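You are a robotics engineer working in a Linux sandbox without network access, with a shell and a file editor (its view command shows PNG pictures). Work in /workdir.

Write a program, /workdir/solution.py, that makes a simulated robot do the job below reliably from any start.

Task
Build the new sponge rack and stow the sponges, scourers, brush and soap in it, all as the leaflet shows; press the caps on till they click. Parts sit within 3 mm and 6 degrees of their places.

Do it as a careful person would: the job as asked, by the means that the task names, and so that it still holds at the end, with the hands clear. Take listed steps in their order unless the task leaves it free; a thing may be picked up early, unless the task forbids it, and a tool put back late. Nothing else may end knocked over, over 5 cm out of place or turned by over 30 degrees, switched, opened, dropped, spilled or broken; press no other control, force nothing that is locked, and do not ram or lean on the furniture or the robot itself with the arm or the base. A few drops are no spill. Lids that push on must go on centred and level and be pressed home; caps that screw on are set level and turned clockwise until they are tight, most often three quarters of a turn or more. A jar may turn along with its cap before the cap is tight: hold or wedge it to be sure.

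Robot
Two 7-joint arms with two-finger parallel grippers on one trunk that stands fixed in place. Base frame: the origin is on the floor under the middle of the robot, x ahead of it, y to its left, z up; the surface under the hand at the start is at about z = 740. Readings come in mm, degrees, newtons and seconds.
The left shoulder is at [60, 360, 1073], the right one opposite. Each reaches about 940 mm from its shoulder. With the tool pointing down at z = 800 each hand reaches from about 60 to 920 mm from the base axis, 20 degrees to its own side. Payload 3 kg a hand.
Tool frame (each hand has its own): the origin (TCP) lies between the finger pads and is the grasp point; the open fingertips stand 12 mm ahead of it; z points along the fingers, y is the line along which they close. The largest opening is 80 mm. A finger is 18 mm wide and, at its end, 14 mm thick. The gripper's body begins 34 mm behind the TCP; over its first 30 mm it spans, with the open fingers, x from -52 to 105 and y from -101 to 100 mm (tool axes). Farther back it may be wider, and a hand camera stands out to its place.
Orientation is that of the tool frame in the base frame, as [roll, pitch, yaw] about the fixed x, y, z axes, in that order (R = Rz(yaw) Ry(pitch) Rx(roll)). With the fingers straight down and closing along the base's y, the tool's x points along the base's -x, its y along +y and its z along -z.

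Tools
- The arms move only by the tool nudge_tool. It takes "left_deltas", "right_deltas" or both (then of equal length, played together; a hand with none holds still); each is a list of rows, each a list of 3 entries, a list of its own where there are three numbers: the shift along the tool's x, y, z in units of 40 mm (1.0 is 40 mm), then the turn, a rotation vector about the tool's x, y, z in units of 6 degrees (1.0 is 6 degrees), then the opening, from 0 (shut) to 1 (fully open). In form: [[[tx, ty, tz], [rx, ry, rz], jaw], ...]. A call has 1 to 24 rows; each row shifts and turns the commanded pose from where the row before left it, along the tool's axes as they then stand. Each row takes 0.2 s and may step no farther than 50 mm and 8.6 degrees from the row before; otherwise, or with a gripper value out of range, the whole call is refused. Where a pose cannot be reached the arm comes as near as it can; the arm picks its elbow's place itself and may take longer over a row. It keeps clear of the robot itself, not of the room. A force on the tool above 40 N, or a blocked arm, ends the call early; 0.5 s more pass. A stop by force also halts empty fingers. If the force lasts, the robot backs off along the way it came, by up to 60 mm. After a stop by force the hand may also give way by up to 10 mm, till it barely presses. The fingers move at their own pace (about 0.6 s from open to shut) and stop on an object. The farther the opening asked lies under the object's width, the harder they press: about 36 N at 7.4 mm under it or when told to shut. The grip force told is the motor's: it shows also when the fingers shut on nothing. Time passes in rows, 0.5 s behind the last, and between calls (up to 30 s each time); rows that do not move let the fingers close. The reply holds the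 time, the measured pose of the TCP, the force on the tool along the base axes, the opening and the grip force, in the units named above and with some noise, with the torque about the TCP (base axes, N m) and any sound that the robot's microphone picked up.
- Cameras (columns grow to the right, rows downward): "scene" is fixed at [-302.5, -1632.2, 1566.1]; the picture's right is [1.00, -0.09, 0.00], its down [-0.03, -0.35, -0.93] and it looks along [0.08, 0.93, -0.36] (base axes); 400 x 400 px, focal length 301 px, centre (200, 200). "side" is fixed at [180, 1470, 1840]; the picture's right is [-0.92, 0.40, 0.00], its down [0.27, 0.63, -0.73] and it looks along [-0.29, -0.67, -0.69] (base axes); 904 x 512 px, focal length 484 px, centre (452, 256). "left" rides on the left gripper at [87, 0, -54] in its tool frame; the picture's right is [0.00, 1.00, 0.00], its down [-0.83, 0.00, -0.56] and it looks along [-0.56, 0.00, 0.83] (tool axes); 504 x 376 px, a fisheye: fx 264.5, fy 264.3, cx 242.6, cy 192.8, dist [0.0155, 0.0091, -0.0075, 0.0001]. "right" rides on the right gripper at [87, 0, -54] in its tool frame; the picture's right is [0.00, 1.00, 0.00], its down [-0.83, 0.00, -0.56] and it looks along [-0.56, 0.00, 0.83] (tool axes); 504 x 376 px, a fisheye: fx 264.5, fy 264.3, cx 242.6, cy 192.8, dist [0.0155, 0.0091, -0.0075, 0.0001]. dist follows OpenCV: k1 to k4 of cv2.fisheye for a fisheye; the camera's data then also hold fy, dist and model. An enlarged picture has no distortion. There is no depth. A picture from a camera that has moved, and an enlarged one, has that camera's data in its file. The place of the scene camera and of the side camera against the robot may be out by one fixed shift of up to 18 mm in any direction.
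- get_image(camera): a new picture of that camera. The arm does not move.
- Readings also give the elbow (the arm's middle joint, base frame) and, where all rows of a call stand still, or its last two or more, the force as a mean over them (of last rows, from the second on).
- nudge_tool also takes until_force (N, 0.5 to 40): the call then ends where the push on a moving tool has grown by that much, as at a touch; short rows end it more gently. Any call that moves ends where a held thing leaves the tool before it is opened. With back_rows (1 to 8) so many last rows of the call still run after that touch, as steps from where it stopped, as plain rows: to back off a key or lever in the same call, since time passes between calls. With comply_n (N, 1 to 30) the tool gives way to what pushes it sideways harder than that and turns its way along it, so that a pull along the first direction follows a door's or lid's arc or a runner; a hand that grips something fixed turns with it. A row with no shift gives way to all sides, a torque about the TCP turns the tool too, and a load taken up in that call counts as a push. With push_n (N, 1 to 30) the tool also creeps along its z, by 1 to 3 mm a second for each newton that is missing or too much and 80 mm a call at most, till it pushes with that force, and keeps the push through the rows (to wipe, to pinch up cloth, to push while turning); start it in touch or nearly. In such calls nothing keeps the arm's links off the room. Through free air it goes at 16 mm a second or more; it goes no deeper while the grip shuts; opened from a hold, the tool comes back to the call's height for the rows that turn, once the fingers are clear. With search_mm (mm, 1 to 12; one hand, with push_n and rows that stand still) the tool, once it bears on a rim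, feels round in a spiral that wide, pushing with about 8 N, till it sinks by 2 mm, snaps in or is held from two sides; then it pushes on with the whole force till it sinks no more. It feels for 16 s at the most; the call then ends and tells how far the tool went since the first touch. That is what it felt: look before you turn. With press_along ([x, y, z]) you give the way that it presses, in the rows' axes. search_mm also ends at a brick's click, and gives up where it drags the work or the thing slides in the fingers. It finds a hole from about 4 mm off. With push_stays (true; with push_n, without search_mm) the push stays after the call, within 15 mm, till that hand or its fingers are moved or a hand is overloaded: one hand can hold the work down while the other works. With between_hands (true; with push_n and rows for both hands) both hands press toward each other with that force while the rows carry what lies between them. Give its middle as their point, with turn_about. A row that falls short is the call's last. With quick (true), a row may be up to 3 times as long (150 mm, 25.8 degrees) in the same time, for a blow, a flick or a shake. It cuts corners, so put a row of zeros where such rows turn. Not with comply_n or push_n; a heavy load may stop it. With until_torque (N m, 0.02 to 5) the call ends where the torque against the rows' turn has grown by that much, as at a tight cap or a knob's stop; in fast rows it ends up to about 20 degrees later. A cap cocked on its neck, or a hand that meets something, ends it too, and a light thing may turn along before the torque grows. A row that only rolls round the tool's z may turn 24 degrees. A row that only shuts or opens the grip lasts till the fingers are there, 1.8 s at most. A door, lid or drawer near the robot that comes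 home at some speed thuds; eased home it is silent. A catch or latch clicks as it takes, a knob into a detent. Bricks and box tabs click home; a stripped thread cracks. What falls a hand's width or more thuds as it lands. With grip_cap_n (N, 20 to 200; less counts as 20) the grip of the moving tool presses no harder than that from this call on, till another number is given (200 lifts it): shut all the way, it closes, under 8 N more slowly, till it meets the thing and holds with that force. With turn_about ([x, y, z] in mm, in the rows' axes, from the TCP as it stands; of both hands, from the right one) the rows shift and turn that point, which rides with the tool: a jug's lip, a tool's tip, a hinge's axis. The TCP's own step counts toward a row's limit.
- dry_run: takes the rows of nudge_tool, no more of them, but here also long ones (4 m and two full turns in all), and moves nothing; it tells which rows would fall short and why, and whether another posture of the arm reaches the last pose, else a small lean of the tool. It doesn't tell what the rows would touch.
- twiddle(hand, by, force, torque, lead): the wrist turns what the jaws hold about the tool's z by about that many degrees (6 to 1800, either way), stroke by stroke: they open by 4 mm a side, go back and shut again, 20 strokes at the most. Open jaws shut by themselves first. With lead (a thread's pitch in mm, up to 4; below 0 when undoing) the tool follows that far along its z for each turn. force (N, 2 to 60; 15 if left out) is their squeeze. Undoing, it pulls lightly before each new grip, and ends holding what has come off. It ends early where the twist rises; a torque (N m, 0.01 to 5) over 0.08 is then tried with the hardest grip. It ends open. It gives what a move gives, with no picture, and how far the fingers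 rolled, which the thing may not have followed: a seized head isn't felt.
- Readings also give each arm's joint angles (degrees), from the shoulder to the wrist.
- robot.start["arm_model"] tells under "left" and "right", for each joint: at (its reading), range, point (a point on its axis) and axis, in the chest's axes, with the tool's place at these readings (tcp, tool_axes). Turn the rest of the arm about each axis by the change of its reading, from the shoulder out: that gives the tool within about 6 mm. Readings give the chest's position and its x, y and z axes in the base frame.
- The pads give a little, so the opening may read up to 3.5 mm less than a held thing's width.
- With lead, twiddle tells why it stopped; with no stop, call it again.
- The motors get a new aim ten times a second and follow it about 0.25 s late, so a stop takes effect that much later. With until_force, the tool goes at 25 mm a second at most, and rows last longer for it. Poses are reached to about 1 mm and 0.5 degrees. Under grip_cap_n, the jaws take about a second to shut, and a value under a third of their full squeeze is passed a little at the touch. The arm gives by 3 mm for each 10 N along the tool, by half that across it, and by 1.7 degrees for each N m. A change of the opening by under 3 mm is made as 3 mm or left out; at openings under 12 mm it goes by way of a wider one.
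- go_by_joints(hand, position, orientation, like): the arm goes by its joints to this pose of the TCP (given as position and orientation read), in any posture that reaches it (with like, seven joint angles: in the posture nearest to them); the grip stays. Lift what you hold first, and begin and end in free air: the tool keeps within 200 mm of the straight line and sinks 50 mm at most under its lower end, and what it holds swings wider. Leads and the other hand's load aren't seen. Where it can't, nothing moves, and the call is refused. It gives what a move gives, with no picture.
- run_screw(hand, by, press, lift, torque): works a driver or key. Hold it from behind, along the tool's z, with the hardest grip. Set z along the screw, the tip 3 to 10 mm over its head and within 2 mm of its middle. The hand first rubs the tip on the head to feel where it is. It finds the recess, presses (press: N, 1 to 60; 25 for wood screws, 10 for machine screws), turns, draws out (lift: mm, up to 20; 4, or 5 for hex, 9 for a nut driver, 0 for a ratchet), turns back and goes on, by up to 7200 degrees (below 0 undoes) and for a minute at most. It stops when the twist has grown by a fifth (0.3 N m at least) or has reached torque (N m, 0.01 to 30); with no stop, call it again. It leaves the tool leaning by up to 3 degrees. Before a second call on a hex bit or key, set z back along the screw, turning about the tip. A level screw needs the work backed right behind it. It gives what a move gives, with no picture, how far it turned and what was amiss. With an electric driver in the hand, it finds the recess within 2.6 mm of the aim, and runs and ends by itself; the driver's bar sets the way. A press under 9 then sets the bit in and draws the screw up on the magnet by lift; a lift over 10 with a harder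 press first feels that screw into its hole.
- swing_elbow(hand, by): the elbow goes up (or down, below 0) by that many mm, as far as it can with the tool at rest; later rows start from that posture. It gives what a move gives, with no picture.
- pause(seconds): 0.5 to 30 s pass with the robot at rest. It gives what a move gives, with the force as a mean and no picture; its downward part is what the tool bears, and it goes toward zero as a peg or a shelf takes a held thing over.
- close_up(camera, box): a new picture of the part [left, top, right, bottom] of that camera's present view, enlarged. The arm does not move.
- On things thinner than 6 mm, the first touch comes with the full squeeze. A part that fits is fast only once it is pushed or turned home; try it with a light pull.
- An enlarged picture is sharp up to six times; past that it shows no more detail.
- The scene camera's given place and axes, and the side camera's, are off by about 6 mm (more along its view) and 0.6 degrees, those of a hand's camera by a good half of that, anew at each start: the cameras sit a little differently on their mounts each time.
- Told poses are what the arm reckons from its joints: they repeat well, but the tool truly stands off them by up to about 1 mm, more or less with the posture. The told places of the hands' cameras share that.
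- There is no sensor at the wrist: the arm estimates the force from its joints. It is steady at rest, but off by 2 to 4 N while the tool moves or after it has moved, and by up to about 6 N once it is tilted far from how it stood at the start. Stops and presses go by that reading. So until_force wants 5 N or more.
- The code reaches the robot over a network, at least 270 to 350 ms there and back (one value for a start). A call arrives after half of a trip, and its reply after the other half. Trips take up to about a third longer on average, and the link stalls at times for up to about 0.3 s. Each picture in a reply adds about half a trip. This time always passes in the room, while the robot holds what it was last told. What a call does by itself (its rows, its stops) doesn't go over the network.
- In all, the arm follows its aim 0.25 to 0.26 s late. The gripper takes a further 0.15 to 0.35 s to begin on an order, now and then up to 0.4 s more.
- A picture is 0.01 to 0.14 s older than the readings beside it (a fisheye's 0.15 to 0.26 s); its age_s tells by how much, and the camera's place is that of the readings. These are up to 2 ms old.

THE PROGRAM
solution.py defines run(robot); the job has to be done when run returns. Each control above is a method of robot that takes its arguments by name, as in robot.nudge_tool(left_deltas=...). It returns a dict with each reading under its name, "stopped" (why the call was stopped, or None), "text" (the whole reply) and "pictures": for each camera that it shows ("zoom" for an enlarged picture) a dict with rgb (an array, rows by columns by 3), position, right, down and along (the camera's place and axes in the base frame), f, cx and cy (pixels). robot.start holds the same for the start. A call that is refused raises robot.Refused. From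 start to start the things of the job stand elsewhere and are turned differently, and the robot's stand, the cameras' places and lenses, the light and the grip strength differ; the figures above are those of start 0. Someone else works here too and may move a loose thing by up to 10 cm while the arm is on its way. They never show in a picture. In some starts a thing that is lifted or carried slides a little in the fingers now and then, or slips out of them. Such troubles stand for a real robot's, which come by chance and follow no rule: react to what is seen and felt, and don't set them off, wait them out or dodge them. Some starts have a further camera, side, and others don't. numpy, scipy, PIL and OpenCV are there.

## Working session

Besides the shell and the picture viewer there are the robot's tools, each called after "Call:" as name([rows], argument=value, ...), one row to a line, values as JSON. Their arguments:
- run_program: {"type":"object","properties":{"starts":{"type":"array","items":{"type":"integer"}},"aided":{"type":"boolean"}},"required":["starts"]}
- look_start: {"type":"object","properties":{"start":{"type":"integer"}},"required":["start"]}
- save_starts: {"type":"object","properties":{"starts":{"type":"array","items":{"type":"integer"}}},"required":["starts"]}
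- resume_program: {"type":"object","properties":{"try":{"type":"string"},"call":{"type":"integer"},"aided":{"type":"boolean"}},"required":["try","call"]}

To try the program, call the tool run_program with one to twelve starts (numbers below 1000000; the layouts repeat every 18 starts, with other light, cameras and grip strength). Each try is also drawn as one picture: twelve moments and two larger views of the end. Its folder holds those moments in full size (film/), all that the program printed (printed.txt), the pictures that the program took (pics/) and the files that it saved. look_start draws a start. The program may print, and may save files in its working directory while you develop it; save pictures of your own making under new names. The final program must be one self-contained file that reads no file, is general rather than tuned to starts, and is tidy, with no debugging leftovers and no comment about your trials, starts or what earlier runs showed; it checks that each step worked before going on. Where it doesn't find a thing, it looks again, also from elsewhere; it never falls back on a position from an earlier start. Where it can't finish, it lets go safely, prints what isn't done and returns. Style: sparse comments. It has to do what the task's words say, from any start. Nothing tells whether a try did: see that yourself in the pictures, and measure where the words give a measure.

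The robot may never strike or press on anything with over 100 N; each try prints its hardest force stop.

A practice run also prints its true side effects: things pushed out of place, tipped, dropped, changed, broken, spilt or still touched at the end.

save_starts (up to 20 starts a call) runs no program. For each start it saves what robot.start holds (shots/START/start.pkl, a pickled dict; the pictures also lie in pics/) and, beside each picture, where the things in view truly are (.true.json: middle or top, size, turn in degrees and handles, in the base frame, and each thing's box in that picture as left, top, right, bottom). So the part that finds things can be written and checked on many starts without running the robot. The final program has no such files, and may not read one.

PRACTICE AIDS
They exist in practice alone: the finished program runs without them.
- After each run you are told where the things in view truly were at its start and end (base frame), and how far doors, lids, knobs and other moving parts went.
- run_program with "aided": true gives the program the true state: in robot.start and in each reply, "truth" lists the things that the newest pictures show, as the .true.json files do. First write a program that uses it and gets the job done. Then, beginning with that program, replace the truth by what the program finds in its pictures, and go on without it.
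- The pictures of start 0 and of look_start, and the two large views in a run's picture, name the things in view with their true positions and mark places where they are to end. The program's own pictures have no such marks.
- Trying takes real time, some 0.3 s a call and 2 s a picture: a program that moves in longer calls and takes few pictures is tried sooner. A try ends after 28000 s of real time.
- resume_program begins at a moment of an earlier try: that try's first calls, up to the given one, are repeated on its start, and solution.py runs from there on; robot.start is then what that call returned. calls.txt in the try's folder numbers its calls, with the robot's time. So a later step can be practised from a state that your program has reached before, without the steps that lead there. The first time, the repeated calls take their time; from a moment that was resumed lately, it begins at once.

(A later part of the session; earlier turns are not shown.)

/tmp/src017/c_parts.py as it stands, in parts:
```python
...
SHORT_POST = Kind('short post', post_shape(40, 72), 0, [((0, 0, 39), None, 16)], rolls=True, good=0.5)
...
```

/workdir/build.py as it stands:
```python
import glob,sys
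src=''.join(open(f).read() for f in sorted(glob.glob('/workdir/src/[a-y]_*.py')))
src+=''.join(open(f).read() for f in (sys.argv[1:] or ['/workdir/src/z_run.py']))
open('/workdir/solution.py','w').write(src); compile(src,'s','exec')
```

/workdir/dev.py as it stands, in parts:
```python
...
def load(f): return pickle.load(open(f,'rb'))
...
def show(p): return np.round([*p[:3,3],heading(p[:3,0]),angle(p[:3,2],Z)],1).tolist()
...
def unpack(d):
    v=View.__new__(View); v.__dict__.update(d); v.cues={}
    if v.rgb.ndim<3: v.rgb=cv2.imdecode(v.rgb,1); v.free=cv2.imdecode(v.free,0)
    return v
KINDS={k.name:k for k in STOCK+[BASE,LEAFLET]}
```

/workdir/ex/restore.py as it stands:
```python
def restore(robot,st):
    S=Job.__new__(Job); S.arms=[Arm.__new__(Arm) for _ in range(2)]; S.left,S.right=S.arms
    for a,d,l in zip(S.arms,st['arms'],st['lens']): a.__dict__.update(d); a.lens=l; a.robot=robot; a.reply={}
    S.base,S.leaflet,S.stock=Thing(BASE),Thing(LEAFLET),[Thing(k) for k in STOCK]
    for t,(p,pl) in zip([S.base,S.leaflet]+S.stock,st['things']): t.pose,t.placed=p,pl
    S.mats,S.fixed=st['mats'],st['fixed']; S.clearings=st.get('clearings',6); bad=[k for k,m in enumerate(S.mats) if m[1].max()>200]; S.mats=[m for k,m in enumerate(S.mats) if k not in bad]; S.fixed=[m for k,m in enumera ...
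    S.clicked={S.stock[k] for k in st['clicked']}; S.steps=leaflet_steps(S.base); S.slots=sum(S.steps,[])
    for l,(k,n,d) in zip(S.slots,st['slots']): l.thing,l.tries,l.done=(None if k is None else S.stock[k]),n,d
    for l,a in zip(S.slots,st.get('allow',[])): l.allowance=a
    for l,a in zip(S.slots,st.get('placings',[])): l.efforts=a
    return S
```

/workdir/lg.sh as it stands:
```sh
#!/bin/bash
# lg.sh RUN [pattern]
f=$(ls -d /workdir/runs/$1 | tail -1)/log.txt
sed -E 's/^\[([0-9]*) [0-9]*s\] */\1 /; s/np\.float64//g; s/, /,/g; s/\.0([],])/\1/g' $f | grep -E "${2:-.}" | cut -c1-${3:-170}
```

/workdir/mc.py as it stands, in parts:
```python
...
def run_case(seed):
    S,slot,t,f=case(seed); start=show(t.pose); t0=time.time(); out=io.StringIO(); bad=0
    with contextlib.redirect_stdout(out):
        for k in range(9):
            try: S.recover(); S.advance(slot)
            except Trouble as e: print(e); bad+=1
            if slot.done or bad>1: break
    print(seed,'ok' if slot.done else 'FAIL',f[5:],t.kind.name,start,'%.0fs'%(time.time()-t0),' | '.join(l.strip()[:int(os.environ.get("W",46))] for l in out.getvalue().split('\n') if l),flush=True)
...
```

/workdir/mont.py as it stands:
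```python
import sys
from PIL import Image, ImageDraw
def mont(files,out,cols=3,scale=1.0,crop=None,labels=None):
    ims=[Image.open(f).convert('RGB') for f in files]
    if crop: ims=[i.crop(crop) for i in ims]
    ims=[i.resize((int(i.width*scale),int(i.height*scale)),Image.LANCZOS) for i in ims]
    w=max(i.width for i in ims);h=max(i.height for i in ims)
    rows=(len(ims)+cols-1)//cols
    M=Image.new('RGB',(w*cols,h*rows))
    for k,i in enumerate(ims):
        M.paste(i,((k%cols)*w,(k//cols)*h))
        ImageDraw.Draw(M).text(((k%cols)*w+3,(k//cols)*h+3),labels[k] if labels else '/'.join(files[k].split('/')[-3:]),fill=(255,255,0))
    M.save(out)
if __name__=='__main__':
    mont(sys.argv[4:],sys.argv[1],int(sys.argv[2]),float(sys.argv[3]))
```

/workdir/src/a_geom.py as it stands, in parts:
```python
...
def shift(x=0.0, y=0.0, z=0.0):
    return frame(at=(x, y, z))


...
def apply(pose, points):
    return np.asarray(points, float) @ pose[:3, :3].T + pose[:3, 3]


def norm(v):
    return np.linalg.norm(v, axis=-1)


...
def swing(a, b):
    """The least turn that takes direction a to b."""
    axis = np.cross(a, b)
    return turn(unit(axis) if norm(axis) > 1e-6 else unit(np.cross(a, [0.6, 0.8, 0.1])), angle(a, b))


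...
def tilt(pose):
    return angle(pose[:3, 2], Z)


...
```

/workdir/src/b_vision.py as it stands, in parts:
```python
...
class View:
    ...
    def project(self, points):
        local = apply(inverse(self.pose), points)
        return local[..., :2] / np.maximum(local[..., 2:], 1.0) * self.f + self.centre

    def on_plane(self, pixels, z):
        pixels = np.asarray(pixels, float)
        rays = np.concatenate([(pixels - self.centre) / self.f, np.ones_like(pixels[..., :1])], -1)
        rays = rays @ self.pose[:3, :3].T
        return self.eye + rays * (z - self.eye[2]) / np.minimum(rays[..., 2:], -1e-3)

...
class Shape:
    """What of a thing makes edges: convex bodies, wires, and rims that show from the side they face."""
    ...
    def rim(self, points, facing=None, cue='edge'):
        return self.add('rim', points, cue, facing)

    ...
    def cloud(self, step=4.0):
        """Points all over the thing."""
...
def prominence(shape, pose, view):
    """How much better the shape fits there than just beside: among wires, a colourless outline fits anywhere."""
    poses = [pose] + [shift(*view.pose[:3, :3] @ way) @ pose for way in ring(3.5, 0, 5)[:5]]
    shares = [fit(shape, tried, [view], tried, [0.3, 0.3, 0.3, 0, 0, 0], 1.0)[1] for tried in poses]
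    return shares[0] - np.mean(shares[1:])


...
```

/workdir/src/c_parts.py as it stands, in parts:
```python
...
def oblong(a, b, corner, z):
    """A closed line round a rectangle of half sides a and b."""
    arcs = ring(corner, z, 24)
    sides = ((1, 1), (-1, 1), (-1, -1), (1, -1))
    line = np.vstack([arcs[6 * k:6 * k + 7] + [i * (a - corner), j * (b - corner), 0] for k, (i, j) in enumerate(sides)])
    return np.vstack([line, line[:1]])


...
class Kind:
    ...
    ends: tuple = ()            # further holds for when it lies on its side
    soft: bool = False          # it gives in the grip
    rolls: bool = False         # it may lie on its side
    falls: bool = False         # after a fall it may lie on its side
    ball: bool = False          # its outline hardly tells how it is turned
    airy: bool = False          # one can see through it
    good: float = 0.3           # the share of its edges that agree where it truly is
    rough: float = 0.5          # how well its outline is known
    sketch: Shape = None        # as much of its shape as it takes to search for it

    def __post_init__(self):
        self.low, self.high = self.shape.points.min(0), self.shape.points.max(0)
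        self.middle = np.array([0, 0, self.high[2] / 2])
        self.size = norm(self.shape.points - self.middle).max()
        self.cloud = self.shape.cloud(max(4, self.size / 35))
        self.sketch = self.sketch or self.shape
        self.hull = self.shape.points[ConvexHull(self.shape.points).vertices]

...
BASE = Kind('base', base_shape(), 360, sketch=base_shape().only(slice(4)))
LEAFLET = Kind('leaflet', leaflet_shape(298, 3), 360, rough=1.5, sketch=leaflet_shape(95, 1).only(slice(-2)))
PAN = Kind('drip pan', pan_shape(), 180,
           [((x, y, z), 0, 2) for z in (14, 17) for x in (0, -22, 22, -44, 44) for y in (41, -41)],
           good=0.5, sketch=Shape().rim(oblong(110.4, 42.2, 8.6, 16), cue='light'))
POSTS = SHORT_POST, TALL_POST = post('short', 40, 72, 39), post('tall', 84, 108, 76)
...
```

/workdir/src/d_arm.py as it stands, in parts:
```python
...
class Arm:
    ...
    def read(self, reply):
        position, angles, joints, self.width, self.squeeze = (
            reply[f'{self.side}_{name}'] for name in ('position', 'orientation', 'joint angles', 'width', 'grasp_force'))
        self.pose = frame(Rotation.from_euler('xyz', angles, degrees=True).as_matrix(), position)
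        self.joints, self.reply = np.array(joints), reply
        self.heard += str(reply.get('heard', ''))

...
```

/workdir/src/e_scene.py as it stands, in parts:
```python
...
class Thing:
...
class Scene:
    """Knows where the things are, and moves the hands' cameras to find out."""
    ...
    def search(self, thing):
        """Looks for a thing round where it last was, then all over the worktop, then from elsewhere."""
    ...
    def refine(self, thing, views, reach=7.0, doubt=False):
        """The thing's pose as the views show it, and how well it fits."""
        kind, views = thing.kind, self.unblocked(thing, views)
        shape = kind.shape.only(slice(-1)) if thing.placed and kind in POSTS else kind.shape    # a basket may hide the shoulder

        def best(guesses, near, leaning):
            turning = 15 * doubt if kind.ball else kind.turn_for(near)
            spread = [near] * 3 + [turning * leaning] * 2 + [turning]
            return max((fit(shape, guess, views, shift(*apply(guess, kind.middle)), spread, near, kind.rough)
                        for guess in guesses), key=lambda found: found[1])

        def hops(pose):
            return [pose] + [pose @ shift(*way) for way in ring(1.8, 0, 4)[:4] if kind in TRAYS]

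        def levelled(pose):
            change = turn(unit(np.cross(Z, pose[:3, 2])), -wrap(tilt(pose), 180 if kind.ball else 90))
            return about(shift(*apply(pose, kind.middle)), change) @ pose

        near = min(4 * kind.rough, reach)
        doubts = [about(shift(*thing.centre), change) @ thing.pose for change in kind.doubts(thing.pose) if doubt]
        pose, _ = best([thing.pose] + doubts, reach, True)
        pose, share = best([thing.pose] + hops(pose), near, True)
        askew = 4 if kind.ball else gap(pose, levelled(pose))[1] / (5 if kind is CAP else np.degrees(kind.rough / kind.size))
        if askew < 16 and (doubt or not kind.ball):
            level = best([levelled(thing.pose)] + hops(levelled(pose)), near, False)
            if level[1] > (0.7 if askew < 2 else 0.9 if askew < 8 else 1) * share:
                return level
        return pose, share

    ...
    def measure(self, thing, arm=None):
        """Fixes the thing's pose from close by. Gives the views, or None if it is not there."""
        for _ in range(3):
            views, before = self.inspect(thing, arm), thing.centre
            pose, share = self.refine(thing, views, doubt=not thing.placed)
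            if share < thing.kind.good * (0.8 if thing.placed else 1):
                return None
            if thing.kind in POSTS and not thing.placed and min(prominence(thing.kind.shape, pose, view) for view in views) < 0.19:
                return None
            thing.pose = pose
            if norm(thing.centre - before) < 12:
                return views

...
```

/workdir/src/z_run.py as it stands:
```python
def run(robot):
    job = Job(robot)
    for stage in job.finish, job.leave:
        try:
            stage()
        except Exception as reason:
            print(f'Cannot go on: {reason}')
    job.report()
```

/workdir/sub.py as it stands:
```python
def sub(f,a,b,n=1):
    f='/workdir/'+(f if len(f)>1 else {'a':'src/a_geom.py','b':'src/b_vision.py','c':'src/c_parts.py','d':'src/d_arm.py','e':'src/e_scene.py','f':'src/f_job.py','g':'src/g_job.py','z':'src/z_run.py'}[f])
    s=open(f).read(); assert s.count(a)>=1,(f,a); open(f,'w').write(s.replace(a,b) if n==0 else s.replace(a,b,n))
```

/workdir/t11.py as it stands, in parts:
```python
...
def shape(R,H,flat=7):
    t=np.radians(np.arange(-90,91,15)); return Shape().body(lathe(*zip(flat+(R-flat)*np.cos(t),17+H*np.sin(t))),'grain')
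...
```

```bash
cd /workdir && grep TRUE v/t44.txt | grep -v "tilt   0" ; python - <<'EOF'
import re,numpy as np
T=[];F=[]
for l in open('/workdir/v/t44.txt'):
    m=re.search(r'tilt +(\d+) (TRUE |FALSE \d+) (\S+) (\[.*?\]) (\[.*?\]) (\[.*?\])',l)
    t=int(m[1]); s=float(m[3]); a,b,c=(eval(m[k]) for k in (4,5,6)); d=0 if 'TRUE' in m[2] else int(m[2][6:])
    if s<.5: continue
    (T if d<4 else F if d>12 else []).append((t,s,min(a),np.mean(a),np.mean(b),np.mean(c)))
T,F=np.array(T),np.array(F)
for k,n in (2,'min'),(3,'mean'),(4,'thick'),(5,'thin'): print(n,np.sort(T[:,k])[:6].round(2),np.sort(F[F[:,2]>.17,k])[-8:].round(2))
EOF
./lg.sh 030_start69 'plan|TROUB|SEARCH|INJ|cand|SITS|MISS' 170
```

```text
023_start19 104 short tilt  90 TRUE  0.79 [0.52, 0.39] [0.55, 0.55] [0.48, 0.2]
023_start19 117 short tilt  90 TRUE  0.81 [0.54, 0.44] [0.58, 0.61] [0.49, 0.24]
023_start19 130 short tilt  90 TRUE  0.83 [0.53, 0.41] [0.6, 0.61] [0.44, 0.31]
023_start19 143 short tilt  90 TRUE  0.82 [0.57, 0.37] [0.56, 0.46] [0.41, 0.19]
023_start19 156 short tilt  90 TRUE  0.80 [0.53, 0.38] [0.59, 0.5] [0.41, 0.21]
023_start19 169 short tilt  90 TRUE  0.77 [0.53, 0.32] [0.54, 0.42] [0.36, 0.16]
023_start19 182 short tilt  90 TRUE  0.82 [0.5, 0.47] [0.63, 0.65] [0.46, 0.28]
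023_start21 211 tall  tilt  98 TRUE  0.82 [0.42, 0.5] [0.55, 0.51] [0.27, 0.42]
025_start42 261 short tilt 109 TRUE  0.90 [0.64, 0.57] [0.55, 0.59] [0.38, 0.62]
025_start42 347 short tilt  20 TRUE  0.79 [0.61, 0.5] [0.56, 0.44] [0.49, 0.69]
030_start67 109 short tilt  90 TRUE  0.86 [0.45, 0.65] [0.45, 0.66] [0.49, 0.32]
030_start67 129 short tilt  90 TRUE  0.78 [0.6, 0.36] [0.58, 0.3] [0.52, 0.33]
030_start68 198 short tilt  81 TRUE  0.80 [0.51, 0.45] [0.46, 0.46] [0.51, 0.56]
030_start68 225 short tilt  81 TRUE  0.91 [0.52, 0.65] [0.54, 0.54] [0.31, 0.47]
030_start68 256 short tilt  90 TRUE  0.87 [0.6, 0.57] [0.6, 0.54] [0.44, 0.37]
030_start69 166 short tilt 106 TRUE  0.78 [0.47, 0.55] [0.53, 0.47] [0.26, 0.4]
030_start69 187 short tilt 106 TRUE  0.81 [0.54, 0.64] [0.68, 0.54] [0.47, 0.45]
030_start70 112 short tilt  90 TRUE  0.79 [0.45, 0.59] [0.51, 0.6] [0.38, 0.34]
030_start70 132 short tilt  90 TRUE  0.88 [0.59, 0.53] [0.61, 0.54] [0.3, 0.39]
030_start70 155 short tilt  90 TRUE  0.82 [0.35, 0.6] [0.27, 0.59] [0.44, 0.32]
030_start70 177 short tilt  90 TRUE  0.81 [0.41, 0.65] [0.53, 0.66] [0.26, 0.35]
030_start70 199 short tilt  90 TRUE  0.89 [0.6, 0.58] [0.63, 0.58] [0.35, 0.45]
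030_start70 221 short tilt  90 TRUE  0.81 [0.32, 0.6] [0.24, 0.62] [0.43, 0.35]
030_start70 287 short tilt  90 TRUE  0.84 [0.61, 0.52] [0.62, 0.55] [0.37, 0.51]
030_start70 327 short tilt  90 TRUE  0.82 [0.33, 0.59] [0.35, 0.63] [0.46, 0.3]
030_start70 372 short tilt  90 TRUE  0.90 [0.62, 0.56] [0.58, 0.6] [0.41, 0.32]
030_start70 393 short tilt  90 TRUE  0.84 [0.46, 0.66] [0.64, 0.67] [0.33, 0.36]
030_start70 414 short tilt  90 TRUE  0.90 [0.6, 0.57] [0.62, 0.62] [0.37, 0.32]
030_start70 435 short tilt  90 TRUE  0.84 [0.47, 0.64] [0.61, 0.63] [0.36, 0.39]
030_start71 208 short tilt  90 TRUE  0.75 [0.51, 0.4] [0.52, 0.47] [0.3, 0.44]
030_start71 231 short tilt  90 TRUE  0.71 [0.44, 0.44] [0.44, 0.51] [0.41, 0.47]
030_start71 261 short tilt  90 TRUE  0.72 [0.52, 0.35] [0.56, 0.39] [0.49, 0.36]
030_start71 284 short tilt  90 TRUE  0.64 [0.39, 0.38] [0.46, 0.43] [0.36, 0.28]
min [0.25 0.31 0.32 0.32 0.33 0.33] [0.18 0.2  0.2  0.22 0.22 0.23 0.24 0.28]
mean [0.36 0.36 0.37 0.38 0.38 0.39] [0.22 0.22 0.22 0.24 0.24 0.24 0.26 0.3 ]
thick [0.11 0.15 0.15 0.15 0.16 0.16] [0.11 0.12 0.14 0.16 0.16 0.16 0.2  0.23]
thin [0.26 0.3  0.3  0.31 0.32 0.33] [0.15 0.16 0.2  0.23 0.23 0.34 0.35 0.38]
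79 cand base [[577.3,159.6,738.4,-92.9,0],[575.4,122.2,737.9,-92.9,0],[579.2,196,737.8,-92.9,0]] 19s
79 cand leaflet [[695,138,738.3,-89.2,0],[695.7,37.6,738.3,-89.3,0],[693.6,238,739.2,-89.1,0]] 11s
101 cand sponge basket [[504.1,393.2,749.9,0.2,0.1],[537.6,586.4,749.5,11.3,7.9]] 7s
105 cand brush basket [[537.7,586.3,749.5,11.3,7.9]] 11s
110 cand yellow sponge [[412.8,-136,750.8,51,1],[410.1,-112.4,750.4,141.8,1.8],[414.9,-160.3,750.2,141.7,2]] 3s
118 cand green sponge [[539.4,-220.3,750.8,89.1,1.5],[523,-203.7,750.9,-0.5,1.1],[556.1,-204.3,750.3,-1.4,2.9]] 2s
122 cand red sponge [[458.8,-276.6,750.6,83.7,2.7],[477.5,-262,750.9,174.2,1],[444.6,-258.4,751.1,-5.6,1.4]] 2s
126 cand blue sponge [[539.5,-101,749.6,86.2,1.4],[524.1,-83,748.7,-3.7,1.1],[557.2,-85.6,749.4,-2.9,4.7]] 2s
132 cand brush [[650.7,-259.2,750.4,5.4,1.5]] 3s
136 cand soap [[628.6,-189.7,750.3,0.6,0.3],[411.3,-11.6,756,89.2,87.7],[586,-8.1,751,-84.9,82.2]] 7s
140 cand cap [[497.6,-18,741.5,-1.3,5.5],[362.1,-306.1,743.6,-0.9,1.5],[521.4,-20.6,751.6,-92.1,92]] 6s
145 cand cap [[362.1,-306.1,743.6,-0.9,1.5]] 6s
152 cand scourer [[625.7,-121.4,748.6,0,0],[715,-150.3,740.5,0,0]] 3s
159 cand scourer [[715,-150.3,740.5,0,0]] 2s
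165 cand drip pan [[374.6,191.1,748.8,95.2,0.3],[521.4,219.6,742,89.8,4.7],[519.5,275,750.5,3.1,3.7]] 5s
171 cand tall post [[451.1,52.8,749.7,-1.4,0.2],[451.6,261.4,749.4,-0.2,1],[452.3,205,745.6,0,2.1]] 9s
175 cand tall post [[451.6,261.4,749.4,-0.2,1],[452.3,205,745.6,0,2.1],[451.2,115.7,744.5,0.5,3.2]] 10s
179 cand short post [[451.6,203,749.4,-0.7,0.1],[451.4,113.3,748.8,-0.6,0.4],[447,247.1,747.4,-0.2,6.8]] 7s
183 cand short post [[451.4,113.3,748.8,-0.6,0.4],[447.2,248.1,746.7,-0.4,5.9],[487,-234,746.6,-0.2,8.1]] 8s
200 plan drip pan left  slant 0->0 yaw -85->-93 grip [-44,-41,17] open 10 8 goal [578.7,160.5,745.9,87.1,0] 1.9s
208 plan drip pan left  slant 0->0 yaw -85->-93 grip [-44,-41,17] open 10 8 goal [578.6,159.9,745.9,87.1,0] 1.2s
221 TROUBLE in advance the left arm was stopped: stopped in row 5 (left hand): the held thing left the tool; the commanded pose is now the measured one
222 SEARCH drip pan
234 cand drip pan [[375.5,191.6,749.1,95.3,0.4],[372.7,217.8,751.9,95.2,5.7],[520,218.7,743.6,89.5,2.9]] 1s
240 plan drip pan right  slant 0->0 yaw -265->87 grip [0,41,20] open 22 8 goal [578.6,159.9,745.9,87.1,0] 1.7s
252 plan drip pan right  slant 0->0 yaw -265->87 grip [-0,41,20] open 22 8 goal [578.8,160,745.9,86.9,0] 1.2s
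280 MISS drip pan [-0.1,1.5] 6.4 4.0
285 plan drip pan left  slant 4->0 yaw -92->-93 grip [0,41,20] open 10 8 goal [578.8,159.5,745.9,86.9,0] 0.9s
295 plan drip pan left  slant 4->0 yaw -92->87 grip [0,41,17] open 15 8 goal [578.6,159.7,746.1,-92.9,0] 0.6s
323 SITS drip pan [1.4,0.8] 0.5 0.1
330 plan short post left  slant 0->0 yaw -46->-48 grip [0,0,42] open 36 22 goal [585.4,294,746.1,-2.9,0] 0.1s
339 plan short post left  slant 0->0 yaw -46->-48 grip [0,0,42] open 36 22 goal [585.4,294,746.2,-2.9,0] 0.2s
353 INJECT drop short post [469.6,202.9,796,-0.9,0.1]
355 TROUBLE in advance injected drop
357 SEARCH short post
369 cand short post [[452.9,203,748.4,0.1,1.3],[448.5,247.8,747.2,-0.3,5.4],[522.1,43.2,747.6,1,9.4]] 1s
386 cand short post [[659.5,339.3,749,-88.2,81.6],[449.9,126.5,762.5,-7.2,101.4],[457.4,64.2,756.7,-20.8,92.5]] 1s
401 cand short post [[529.4,140.1,759.4,103.7,98.3],[533.7,223.1,754.6,0.4,89.6],[534.4,197.8,751.6,-6.9,85.2]] 1s
483 cand short post [[452,201.9,749,0.6,1.2],[447.1,248.1,746.8,-1.3,4.7],[486.9,-235.2,745.9,-0.7,7.7]] 8s
497 cand short post [[453,195.3,756.8,-170.5,94.9],[443.5,9.8,747.6,172.9,81.8],[445.8,239.5,761.8,163,101.5]] 13s
513 cand short post [[525.8,65.7,748.5,175.7,84.2],[532.9,200.8,749.7,-1.3,86],[528.8,132.6,751.1,113.2,85.6]] 11s
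603 cand short post [[486,-235.1,747.9,0.2,7.6],[446.2,257,746.2,0.2,2.9],[455.6,-114.4,745.7,-0.2,6.9]] 11s
624 cand short post [[449.4,125,753,-5.1,88.4],[522.4,-21.7,746.9,-86.6,89.1],[453,277.2,757.5,-13,90.4]] 16s
639 cand short post [[529,138.5,752.5,-1,82.6],[533.4,201.8,752.3,-2.6,85.1],[527.2,133.5,752.1,112.2,87.4]] 19s
726 cand short post [[450.9,200.8,745.3,-1.2,6.3],[451.3,202.4,747.1,-1,10.7]] 14s
735 cand short post [[452.3,190.8,755.4,-171.2,93.2],[454.8,285.2,768.7,-9.2,103.7],[354.7,325.9,750.6,-175.7,88.8]] 21s
748 cand short post [[524.3,155.9,754.4,92.2,88.2],[526.9,135.3,753.4,106.8,92.5],[528.8,134,752.6,0.8,88.8]] 22s
757 plan short post left DETOUR slant 31->75 yaw -172->-169 grip [0,6,39] open 24 22 goal [363,155,750,105,0] 11.2s
765 plan short post left DETOUR slant 31->75 yaw -172->-168 grip [0,6,39] open 24 22 goal [363,155,750,105,0] 10.2s
792 SITS drip pan [1.8,0.5] 0.2 0.0
800 plan short post left  slant 0->0 yaw -30->-33 grip [-0,0,42] open 36 22 goal [585.1,294.2,745.8,102.1,0] 0.2s
808 plan short post left  slant 0->0 yaw -30->-33 grip [0,-0,42] open 36 22 goal [585.2,294.2,745.7,102.1,0] 0.1s
834 SITS short post [0.6,-0.1] 0.2 0.0
839 plan short post right  slant 0->0 yaw 44->42 grip [0,-0,42] open 29 22 goal [571.5,26.5,745.7,-2.9,0] 0.2s
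849 plan short post right  slant 0->0 yaw 44->42 grip [0,0,42] open 36 22 goal [571.7,26.6,745.6,-3.1,0] 0.2s
862 INJECT drop short post [459.6,104.2,794,-0.7,0.3]
864 TROUBLE in advance injected drop
866 SEARCH short post
879 cand short post [[471.3,88,748.7,-1.4,0.8],[450.8,113.1,749.3,-0.2,2.4],[520.6,20.7,747.4,-0.1,6.8]] 1s
891 plan short post right  slant 15->15 yaw 59->57 grip [0,1,42] open 36 22 goal [571.7,26.6,745.6,-3.1,0] 0.3s
903 plan short post right  slant 15->15 yaw 59->57 grip [0,1,42] open 36 22 goal [571.5,26.7,746,-3.1,0] 0.3s
910 TROUBLE in pick the short post is not between the fingers
917 SITS drip pan [1.3,0.4] 0.2 0.1
922 SITS short post [-0.1,-0.2] 0.4 0.0
932 plan short post right  slant 15->15 yaw 29->27 grip [1,0,42] open 36 22 goal [571.5,26.7,746,-3.1,0] 0.3s
944 plan short post right  slant 15->15 yaw 30->27 grip [1,0,42] open 36 22 goal [571.3,26.8,745.5,-3.1,0] 0.3s
970 SITS short post [1,0.6] 0.9 0.0
975 SITS drip pan [1.6,0.1] 0.4 0.1
979 SITS short post [-0.2,0.1] 0.4 0.0
984 SITS short post [-0.1,0.8] 1.0 0.0
```

```bash
cd /workdir && grep -E " f(140|151|160|166|187)$" runs/030_start69/log.txt | cut -c1-150; grep -E " f(154)$" runs/024_start48/log.txt;  grep -E " f(290|311|347)$" runs/025_start42/log.txt; R=runs/030_start69; python mont.py v/a.png 2 0.7 $R/f140.jpg $R/f151.jpg $R/f160.jpg $R/f166.jpg; sed -n '/^\[903/,/^\[910/p' $R/log.txt | tail -6 | cut -c1-200; grep -i "force on the tool \(went\|was\|above\)\|40 N" runs/030_start68/log.txt | cut -c1-200; ./lg.sh 030_start68 'plan|TROUB|row|SITS|MISS|SLID' 170 | sed -n '8,40p'
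```

```text
[406 975s]  refine short post [528.8, 137.0, 749.4, 109.8, 85.2] 0.50 [-1.6, 1.0, -1.7] f140
[527 1218s]  refine short post [528.7, 136.7, 749.1, 111.8, 85.4] 0.44 [0.6, 2.4, -1.9] f151
[654 1493s]  refine short post [528.8, 136.5, 749.7, 111.7, 85.8] 0.46 [2.0, 1.9, -1.4] f160
[752 1693s]  refine short post [527.5, 150.4, 773.8, 97.1, 106.4] 0.78 [1.4, -2.0, 8.2] f166
[765 1734s]  refine short post [527.5, 150.5, 773.2, 97.5, 105.9] 0.81 [0.1, 0.3, -0.4] f187
[759 1785s]  refine short post [455.1, 359.0, 754.2, 98.9, 90.0] 0.42 [1.8, 3.9, 1.4] f154
[1042 2140s]  refine short post [411.0, 64.4, 747.3, 0.8, 19.5] 0.52 [-3.1, 2.1, -2.5] f290
[1159 2346s]  refine short post [410.7, 63.0, 745.8, 1.0, 19.0] 0.49 [-3.4, -0.6, 3.0] f311
[1285 2600s]  refine short post [407.9, 64.0, 752.8, -1.7, 19.6] 0.79 [-4.6, -0.6, 5.9] f347
[903 2046s]  fit short post 0.24 [-0.1, -0.0, -0.0] [0.0, 0.0, 0.0] f295
[903 2046s]  fit short post 0.26 [0.2, 0.0, 0.0] [0.0, 0.0, 0.0] f296
[903 2046s] plan short post right  slant 15->15 yaw 59->57 grip [0.0, 1.0, 42.0] open 36 22 goal [571.5, 26.7, 746.0, -3.1, 0.0] 0.3s
[907 2054s]  refine short post [471.7, 89.4, 749.0, -1.3, 0.0] 0.86 [-0.4, 0.4, 0.7] f297
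[907 2054s]  refine short post [472.0, 89.2, 748.5, -1.1, 0.0] 0.79 [0.3, -0.2, -0.5] f298
[910 2060s]  fit short post 0.09 [-1.2, 0.6, -0.0] [-0.0, 0.0, 0.0] f299
[219 609s]    left in row 3 (left hand): the force on the tool passed its limit at 40 N (th  [395.9, 156.2, 766.2] [-3.3, 1.2, 4.2] 2.4
306 plan tall post left DETOUR slant 0->0 yaw -14->-15 grip [0,0,79] open 36 22 goal [370.6,159.5,750,0,0] 8.5s
314 plan tall post left DETOUR slant 0->0 yaw -14->-15 grip [0,0,79] open 36 22 goal [370.6,159.5,750,0,0] 8.3s
340 SITS drip pan [1,0.5] 0.2 0.1
342 NO plan 7s
352 NO plan 7s
352 TROUBLE in advance no hand can bring the short post to its place
357 plan short post left  slant 0->0 yaw -225->-224 grip [-0,0,42] open 36 22 goal [582.2,15.1,746.4,1.3,0] 0.4s
367 plan short post left  slant 0->0 yaw -225->-224 grip [0,0,42] open 36 22 goal [582.5,15,746.1,1.3,0] 0.2s
383 TROUBLE in advance injected drop
423 plan short post left DETOUR slant 9->6 yaw -70->45 grip [-1,10,24] open 36 22 goal [398.7,95,758,-45,90] 54.5s
434 plan short post left DETOUR slant 9->6 yaw -70->45 grip [-1,10,24] open 36 22 goal [398.7,95,758,-45,90] 51.9s
452 left in row 3 (left hand): the force on the tool changed by as much as was as  [381.9,78.5,767.8] [-1.3,-0.3,-0.2] 14.5
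461 SITS drip pan [1.5,0.6] 0.2 0.0
468 plan short post left  slant 45->45 yaw -135->-134 grip [0,6,41] open 44 22 goal [582.4,15,746.3,-43.6,0] 6.6s
480 plan short post left  slant 45->45 yaw -135->-133 grip [-0,9,41] open 44 22 goal [582.3,14.9,746.4,-43.6,0] 2.2s
505 SITS short post [0.5,0.2] 0.2 0.0
509 NO plan 8s
519 NO plan 8s
519 TROUBLE in advance no hand can bring the short post to its place
523 NO plan 8s
535 NO plan 8s
535 TROUBLE in advance no hand can bring the short post to its place
535 TROUBLE in finish the short post will not go into its place
```

View /workdir/v/a.png

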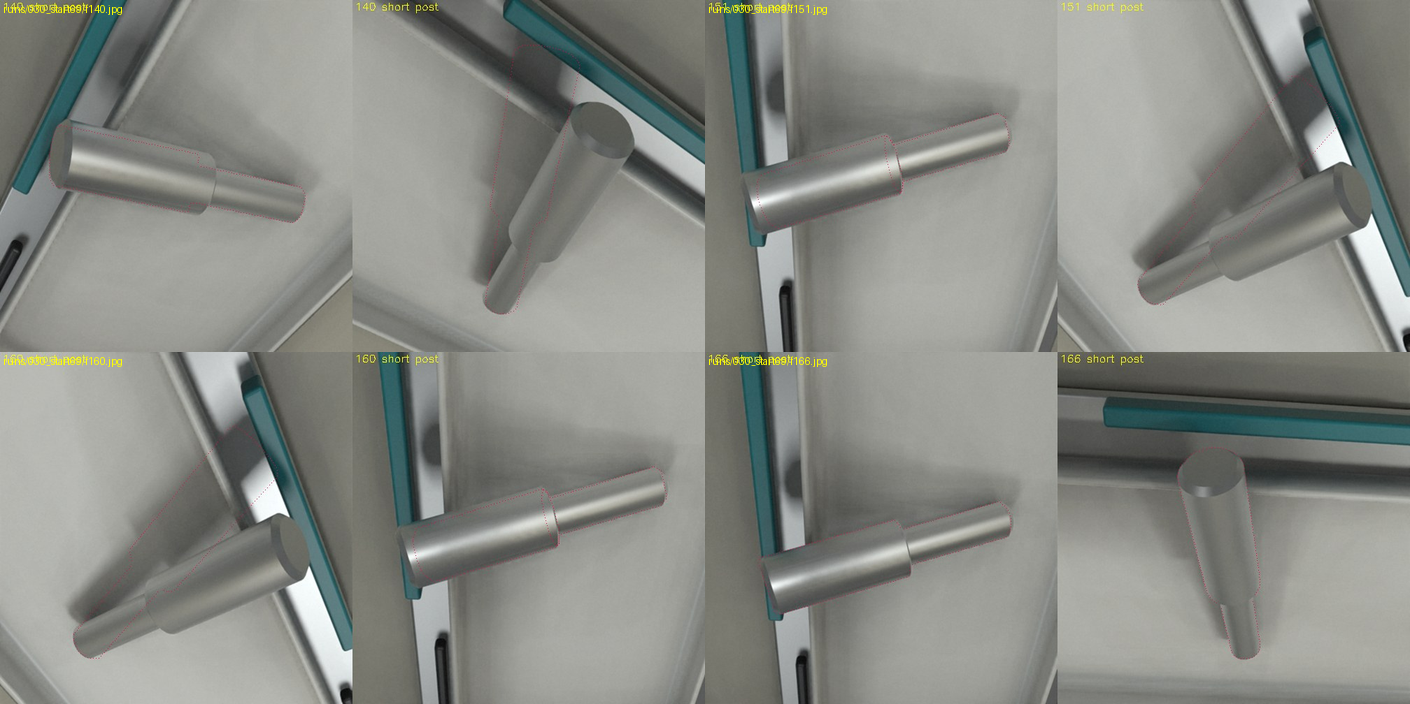

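```bash
cd /workdir && cat > p.py <<'EOF'
from sub import sub
sub('e', '''            if thing.kind in POSTS and not thing.placed and min(prominence(thing.kind.shape, pose, view) for view in views) < 0.19:
                return None
''', '''            marks = [prominence(thing.kind.shape, pose, view) for view in views if thing.kind in POSTS and not thing.placed]
            if marks and (min(marks) < 0.19 or tilt(pose) > 8 and np.mean(marks) < 0.33):
                return None
''')
sub('e', '''        near = min(4 * kind.rough, reach)
''', '''        def propped(pose):
            ends = apply(pose, [0 * Z, kind.high * Z])
            for view, *rises in itertools.product(views, (0, 10, 22), (0, 10, 22)):
                foot, top = (view.on_plane(view.project(end), end[2] + rise) for end, rise in zip(ends, rises))
                yield shift(*(foot + top) / 2) @ swing(Z, top - foot) @ shift(*-kind.middle)

        near = min(4 * kind.rough, reach)
''')
sub('e', '''        pose, _ = best([thing.pose] + doubts, reach, True)
''', '''        pose, share = best([thing.pose] + doubts, reach, True)
        if doubt and kind in POSTS and tilt(pose) > 8 and 0.3 < share < 0.65:
            pose, _ = best(propped(pose), reach, True)
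''')
sub('c', "    sketch: Shape = None ", "    spacing: float = 4.0        # of the points that stand for it when clearances are reckoned\n    sketch: Shape = None ")
sub('c', "self.shape.cloud(max(4, self.size / 35))", "self.shape.cloud(max(self.spacing, self.size / 35 * (self.spacing > 2)))")
EOF
python p.py; python - <<'EOF'
import os; os.chdir('/workdir')
exec(open('dev.py').read())
print({k.name:(round(k.size/35,1),len(k.cloud)) for k in KINDS.values()})
EOF
```

```text
{'sponge basket': (np.float64(4.1), 2992), 'brush basket': (np.float64(4.1), 3312), 'yellow sponge': (np.float64(1.5), 1099), 'green sponge': (np.float64(1.5), 1099), 'red sponge': (np.float64(1.4), 1026), 'blue sponge': (np.float64(1.4), 891), 'brush': (np.float64(1.0), 700), 'soap': (np.float64(1.6), 1054), 'cap': (np.float64(0.4), 124), 'scourer': (np.float64(0.7), 492), 'drip pan': (np.float64(3.3), 612), 'tall post': (np.float64(1.6), 379), 'short post': (np.float64(1.0), 249), 'base': (np.float64(4.6), 2102), 'leaflet': (np.float64(9.0), 4101)}
```

```bash
cd /workdir && cat > p.py <<'EOF'
from sub import sub
sub('c', "self.shape.cloud(max(self.spacing, self.size / 35 * (self.spacing > 2)))", "self.shape.cloud(self.spacing)")
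sub('c', "spacing: float = 4.0 ", "spacing: float = 4.1 ")
sub('c', "360, rough=1.5, sketch=leaflet", "360, rough=1.5, spacing=9, sketch=leaflet")
sub('c', "           good=0.5, sketch=Shape().rim(oblong(110.4", "           good=0.5, spacing=1.7, sketch=Shape().rim(oblong(110.4")
EOF
python p.py; cat > t45.py <<'EOF'
exec(open('dev.py').read())
import types
for r,ns in ('030_start69',(140,151,160,137,158)),('025_start42',(290,311,316,330)),('030_start68',(109,153,280,298)),('024_start48',(154,155,200,172,122)),('024_start37',(294,302,273)),('023_start19',(91,)):
  for n in ns:
    name,pose,guess,views=load(f'runs/{r}/f{n:03d}.pkl'); views=[unpack(v) for v in views]; k=KINDS[name]
    T=load(f'runs/{r}/t{n:03d}.pkl'); T=T['things'] if isinstance(T,dict) else T
    S=types.SimpleNamespace(unblocked=lambda t,v:v); t0=time.time()
    p,s=Scene.refine(S,Thing(k,guess),views,doubt=True)
    print(r,n,show(p),'%.2f'%s,'d %.0f'%min([norm(apply(p,k.middle)-t['centre']) for t in T if t['name']==name]+[99]),[round(float(prominence(k.shape,p,v)),2) for v in views],'%.0fs'%(time.time()-t0))
EOF
cat > t46.py <<'EOF'
_n=__name__; __name__='x'
exec(open('mf.py').read())
def case(seed):
    f='runs/030_start70/state%d.pkl'%seed; S=JOB[0]=restore(None,load(f)); slot=[l for l in S.slots if l.thing and l.kind is SHORT_POST and not l.done][0]; return S,slot,slot.thing,f
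for s in 350,606: run_case(s)
EOF
export OMP_NUM_THREADS=1 OPENBLAS_NUM_THREADS=1 W=100; timeout 560 python t46.py > v/mf0.txt 2>&1 & python t45.py; wait; cat v/mf0.txt
```

```text
030_start69 140 [527.9, 150.8, 772.8, -139.4, 105.8] 0.92 d 2 [0.59, 0.71] 1s
030_start69 151 [527.4, 150.5, 773.3, -135.4, 105.9] 0.91 d 2 [0.49, 0.63] 1s
030_start69 160 [527.7, 150.4, 773.2, -126.6, 105.9] 0.84 d 2 [0.62, 0.42] 1s
030_start69 137 [656.2, 339.7, 782.8, -152.6, 100.2] 0.46 d 99 [0.23, 0.2] 1s
030_start69 158 [528.2, 139.1, 763.0, -6.5, 99.8] 0.42 d 63 [0.14, 0.25] 1s
025_start42 290 [407.6, 63.6, 753.6, 0.1, 19.8] 0.77 d 2 [0.59, 0.5] 2s
025_start42 311 [406.8, 63.6, 754.7, 1.9, 19.6] 0.77 d 1 [0.58, 0.46] 2s
025_start42 316 [454.6, 204.6, 815.3, -102.4, 136.1] 0.45 d 99 [0.05, 0.19] 1s
025_start42 330 [594.1, 336.4, 743.8, -2.2, 53.5] 0.50 d 99 [0.09, 0.22] 1s
030_start68 109 [396.0, 354.9, 767.4, 162.4, 109.9] 0.56 d 99 [0.24, 0.19] 1s
030_start68 153 [398.2, 355.5, 761.4, -94.1, 104.2] 0.61 d 99 [0.22, 0.29] 2s
030_start68 280 [398.8, 356.1, 759.1, 159.3, 102.3] 0.64 d 99 [0.24, 0.28] 1s
030_start68 298 [397.9, 355.8, 760.7, 152.6, 104.7] 0.57 d 99 [0.21, 0.26] 1s
024_start48 154 [456.2, 368.3, 773.4, -143.7, 105.4] 0.86 d 1 [0.71, 0.56] 1s
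024_start48 155 [318.9, 528.5, 746.5, 13.5, 76.5] 0.52 d 99 [0.15, 0.26] 2s
024_start48 200 [401.0, 608.9, 772.4, 162.8, 108.2] 0.60 d 99 [0.25, 0.22] 2s
024_start48 172 [318.0, 530.9, 755.4, 80.8, 90.0] 0.51 d 99 [0.19, 0.18] 2s
024_start48 122 [405.4, 344.5, 747.1, -0.7, 6.2] 0.63 d 87 [0.15, 0.51] 1s
024_start37 294 [563.5, 109.8, 774.6, -3.9, 48.6] 0.61 d 99 [0.14, 0.11] 2s
024_start37 302 [572.4, 107.6, 791.1, -87.5, 90.0] 0.59 d 99 [0.23, 0.2] 2s
024_start37 273 [560.5, 59.3, 786.4, 0.6, 20.2] 0.69 d 99 [0.12, 0.3] 2s
023_start19 91 [392.9, 120.2, 756.2, 88.6, 90.0] 0.76 d 2 [0.5, 0.35] 2s
350 ok 030_start70/state350.pkl short post [490.2, 191.5, 757.9, 66.9, 90.0] 40s short post left DETOUR slant 15->75 open +4 room -0.9/11.2 part +6 grip [-0.0, 5.0, 40.0] | (ik fails) [316.7, 170.4, 906.8, 15.3, 111.2] | (ik fails) [321.2, 167.1, 924.4, 15.3, 117.5] | (ik fails) [325.6, 163.9, 942.0, 15.3, 123.7] | (ik fails) [330.0, 160.6, 959.5, 15.3, 130.0] | (ik fails) [334.5, 157.3, 977.1, 15.3, 136.2]
606 ok 030_start70/state606.pkl short post [490.3, 191.9, 757.7, 66.7, 90.0] 33s short post left DETOUR slant 15->75 open +4 room -0.7/11.2 part +6 grip [2.0, 4.0, 40.0]
```

```bash
cd /workdir && export OMP_NUM_THREADS=1 OPENBLAS_NUM_THREADS=1; timeout 570 python sim.py -v 028_start54 028_start57 026_start18 026_start26 027_start35 > v/s0.txt 2>&1 & cd /workdir; OMP_NUM_THREADS=1 OPENBLAS_NUM_THREADS=1 timeout 570 python sim.py -v 028_start59 028_start64 027_start32 027_start60 027_start55 > v/s1.txt 2>&1; wait; cat v/s0.txt v/s1.txt | grep -E "drip|DETOUR|trying|ok|FAIL|Error" | cut -c1-150; python build.py; grep -c truth solution.py
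```

```text
the left arm stands badly for carrying the drip pan; trying again
the left arm stands badly for carrying the drip pan; trying again
   drip pan left  slant 10->10 open +8 room 3.1/4.0 part +6 grip [23.0, 41.0, 17.0]
028_start54 ok {'look': 179, 'call': 438, 'unw': 9} 93s
   drip pan left  slant 10->10 open +8 room 3.4/4.4 part +6 grip [-1.0, -41.0, 17.0]
028_start57 ok {'look': 169, 'call': 399, 'unw': 5} 66s
   drip pan left  slant 10->10 open +13 room 3.2/4.4 part +6 grip [-1.0, 41.0, 17.0]
026_start18 ok {'look': 169, 'call': 422, 'unw': 11} 95s
   drip pan left  slant 10->10 open +8 room 3.3/4.4 part +6 grip [-1.0, -41.0, 17.0]
   cap left DETOUR slant 0->36 open +8 room 3.0/7.9 part +6 grip [1.0, -15.0, 10.0]
026_start26 ok {'look': 173, 'call': 429, 'unw': 14} 104s
   drip pan left  slant 10->10 open +8 room 3.6/4.4 part +6 grip [-1.0, -41.0, 17.0]
027_start35 ok {'look': 169, 'call': 429, 'unw': 14} 103s
the left arm stands badly for carrying the drip pan; trying again
   drip pan left  slant 10->10 open +8 room 3.7/4.4 part +6 grip [1.0, -41.0, 17.0]
028_start59 ok {'look': 174, 'call': 429, 'unw': 10} 88s
   drip pan right  slant 0->0 open +13 room 4.7/6.0 part +6 grip [0.0, 41.0, 17.0]
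028_start64 ok {'look': 169, 'call': 409, 'unw': 9} 77s
   drip pan left  slant 0->0 open +20 room 5.1/4.3 part +6 grip [-44.0, -41.0, 17.0]
027_start32 ok {'look': 169, 'call': 419, 'unw': 9} 117s
the left arm stands badly for carrying the drip pan; trying again
   drip pan left  slant 0->0 open +13 room 5.0/6.0 part +6 grip [-44.0, 41.0, 17.0]
027_start60 ok {'look': 174, 'call': 435, 'unw': 9} 114s
   drip pan left  slant 10->10 open +8 room 2.2/4.4 part +6 grip [-1.0, 41.0, 17.0]
027_start55 ok {'look': 169, 'call': 427, 'unw': 10} 106s
0
```

```bash
cd /workdir && for r in 028_start54 028_start57 026_start18 026_start26 027_start35 028_start59 028_start64 027_start32 027_start60 027_start55; do ./lg.sh $r 'plan drip' 90 | tail -1; done
```

```text
236 plan drip pan left  slant 10->10 yaw -91->-266 grip [-23,41,17] open 15 8 goal [569,14
204 plan drip pan left  slant 10->10 yaw -89->-92 grip [-1,-41,17] open 10 8 goal [572,262
249 plan drip pan left  slant 0->0 yaw -91->-266 grip [-44,41,17] open 15 8 goal [568.7,14
212 plan drip pan left  slant 10->10 yaw -90->-90 grip [-1,-41,17] open 10 8 goal [526.7,1
203 plan drip pan left  slant 10->10 yaw -90->-91 grip [-1,-41,17] open 10 8 goal [527.5,1
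223 plan drip pan left  slant 10->10 yaw 90->89 grip [1,-41,17] open 10 8 goal [558.3,146,
225 plan drip pan right  slant 0->0 yaw -95->89 grip [0,41,17] open 15 8 goal [511.4,246.6
200 plan drip pan left  slant 0->0 yaw -91->-89 grip [-44,-41,17] open 15 8 goal [578.8,15
211 plan drip pan right  slant 0->0 yaw 88->-269 grip [44,-41,17] open 15 8 goal [522.1,11
208 plan drip pan left  slant 10->10 yaw -90->-270 grip [-1,41,17] open 15 8 goal [524.5,1
```

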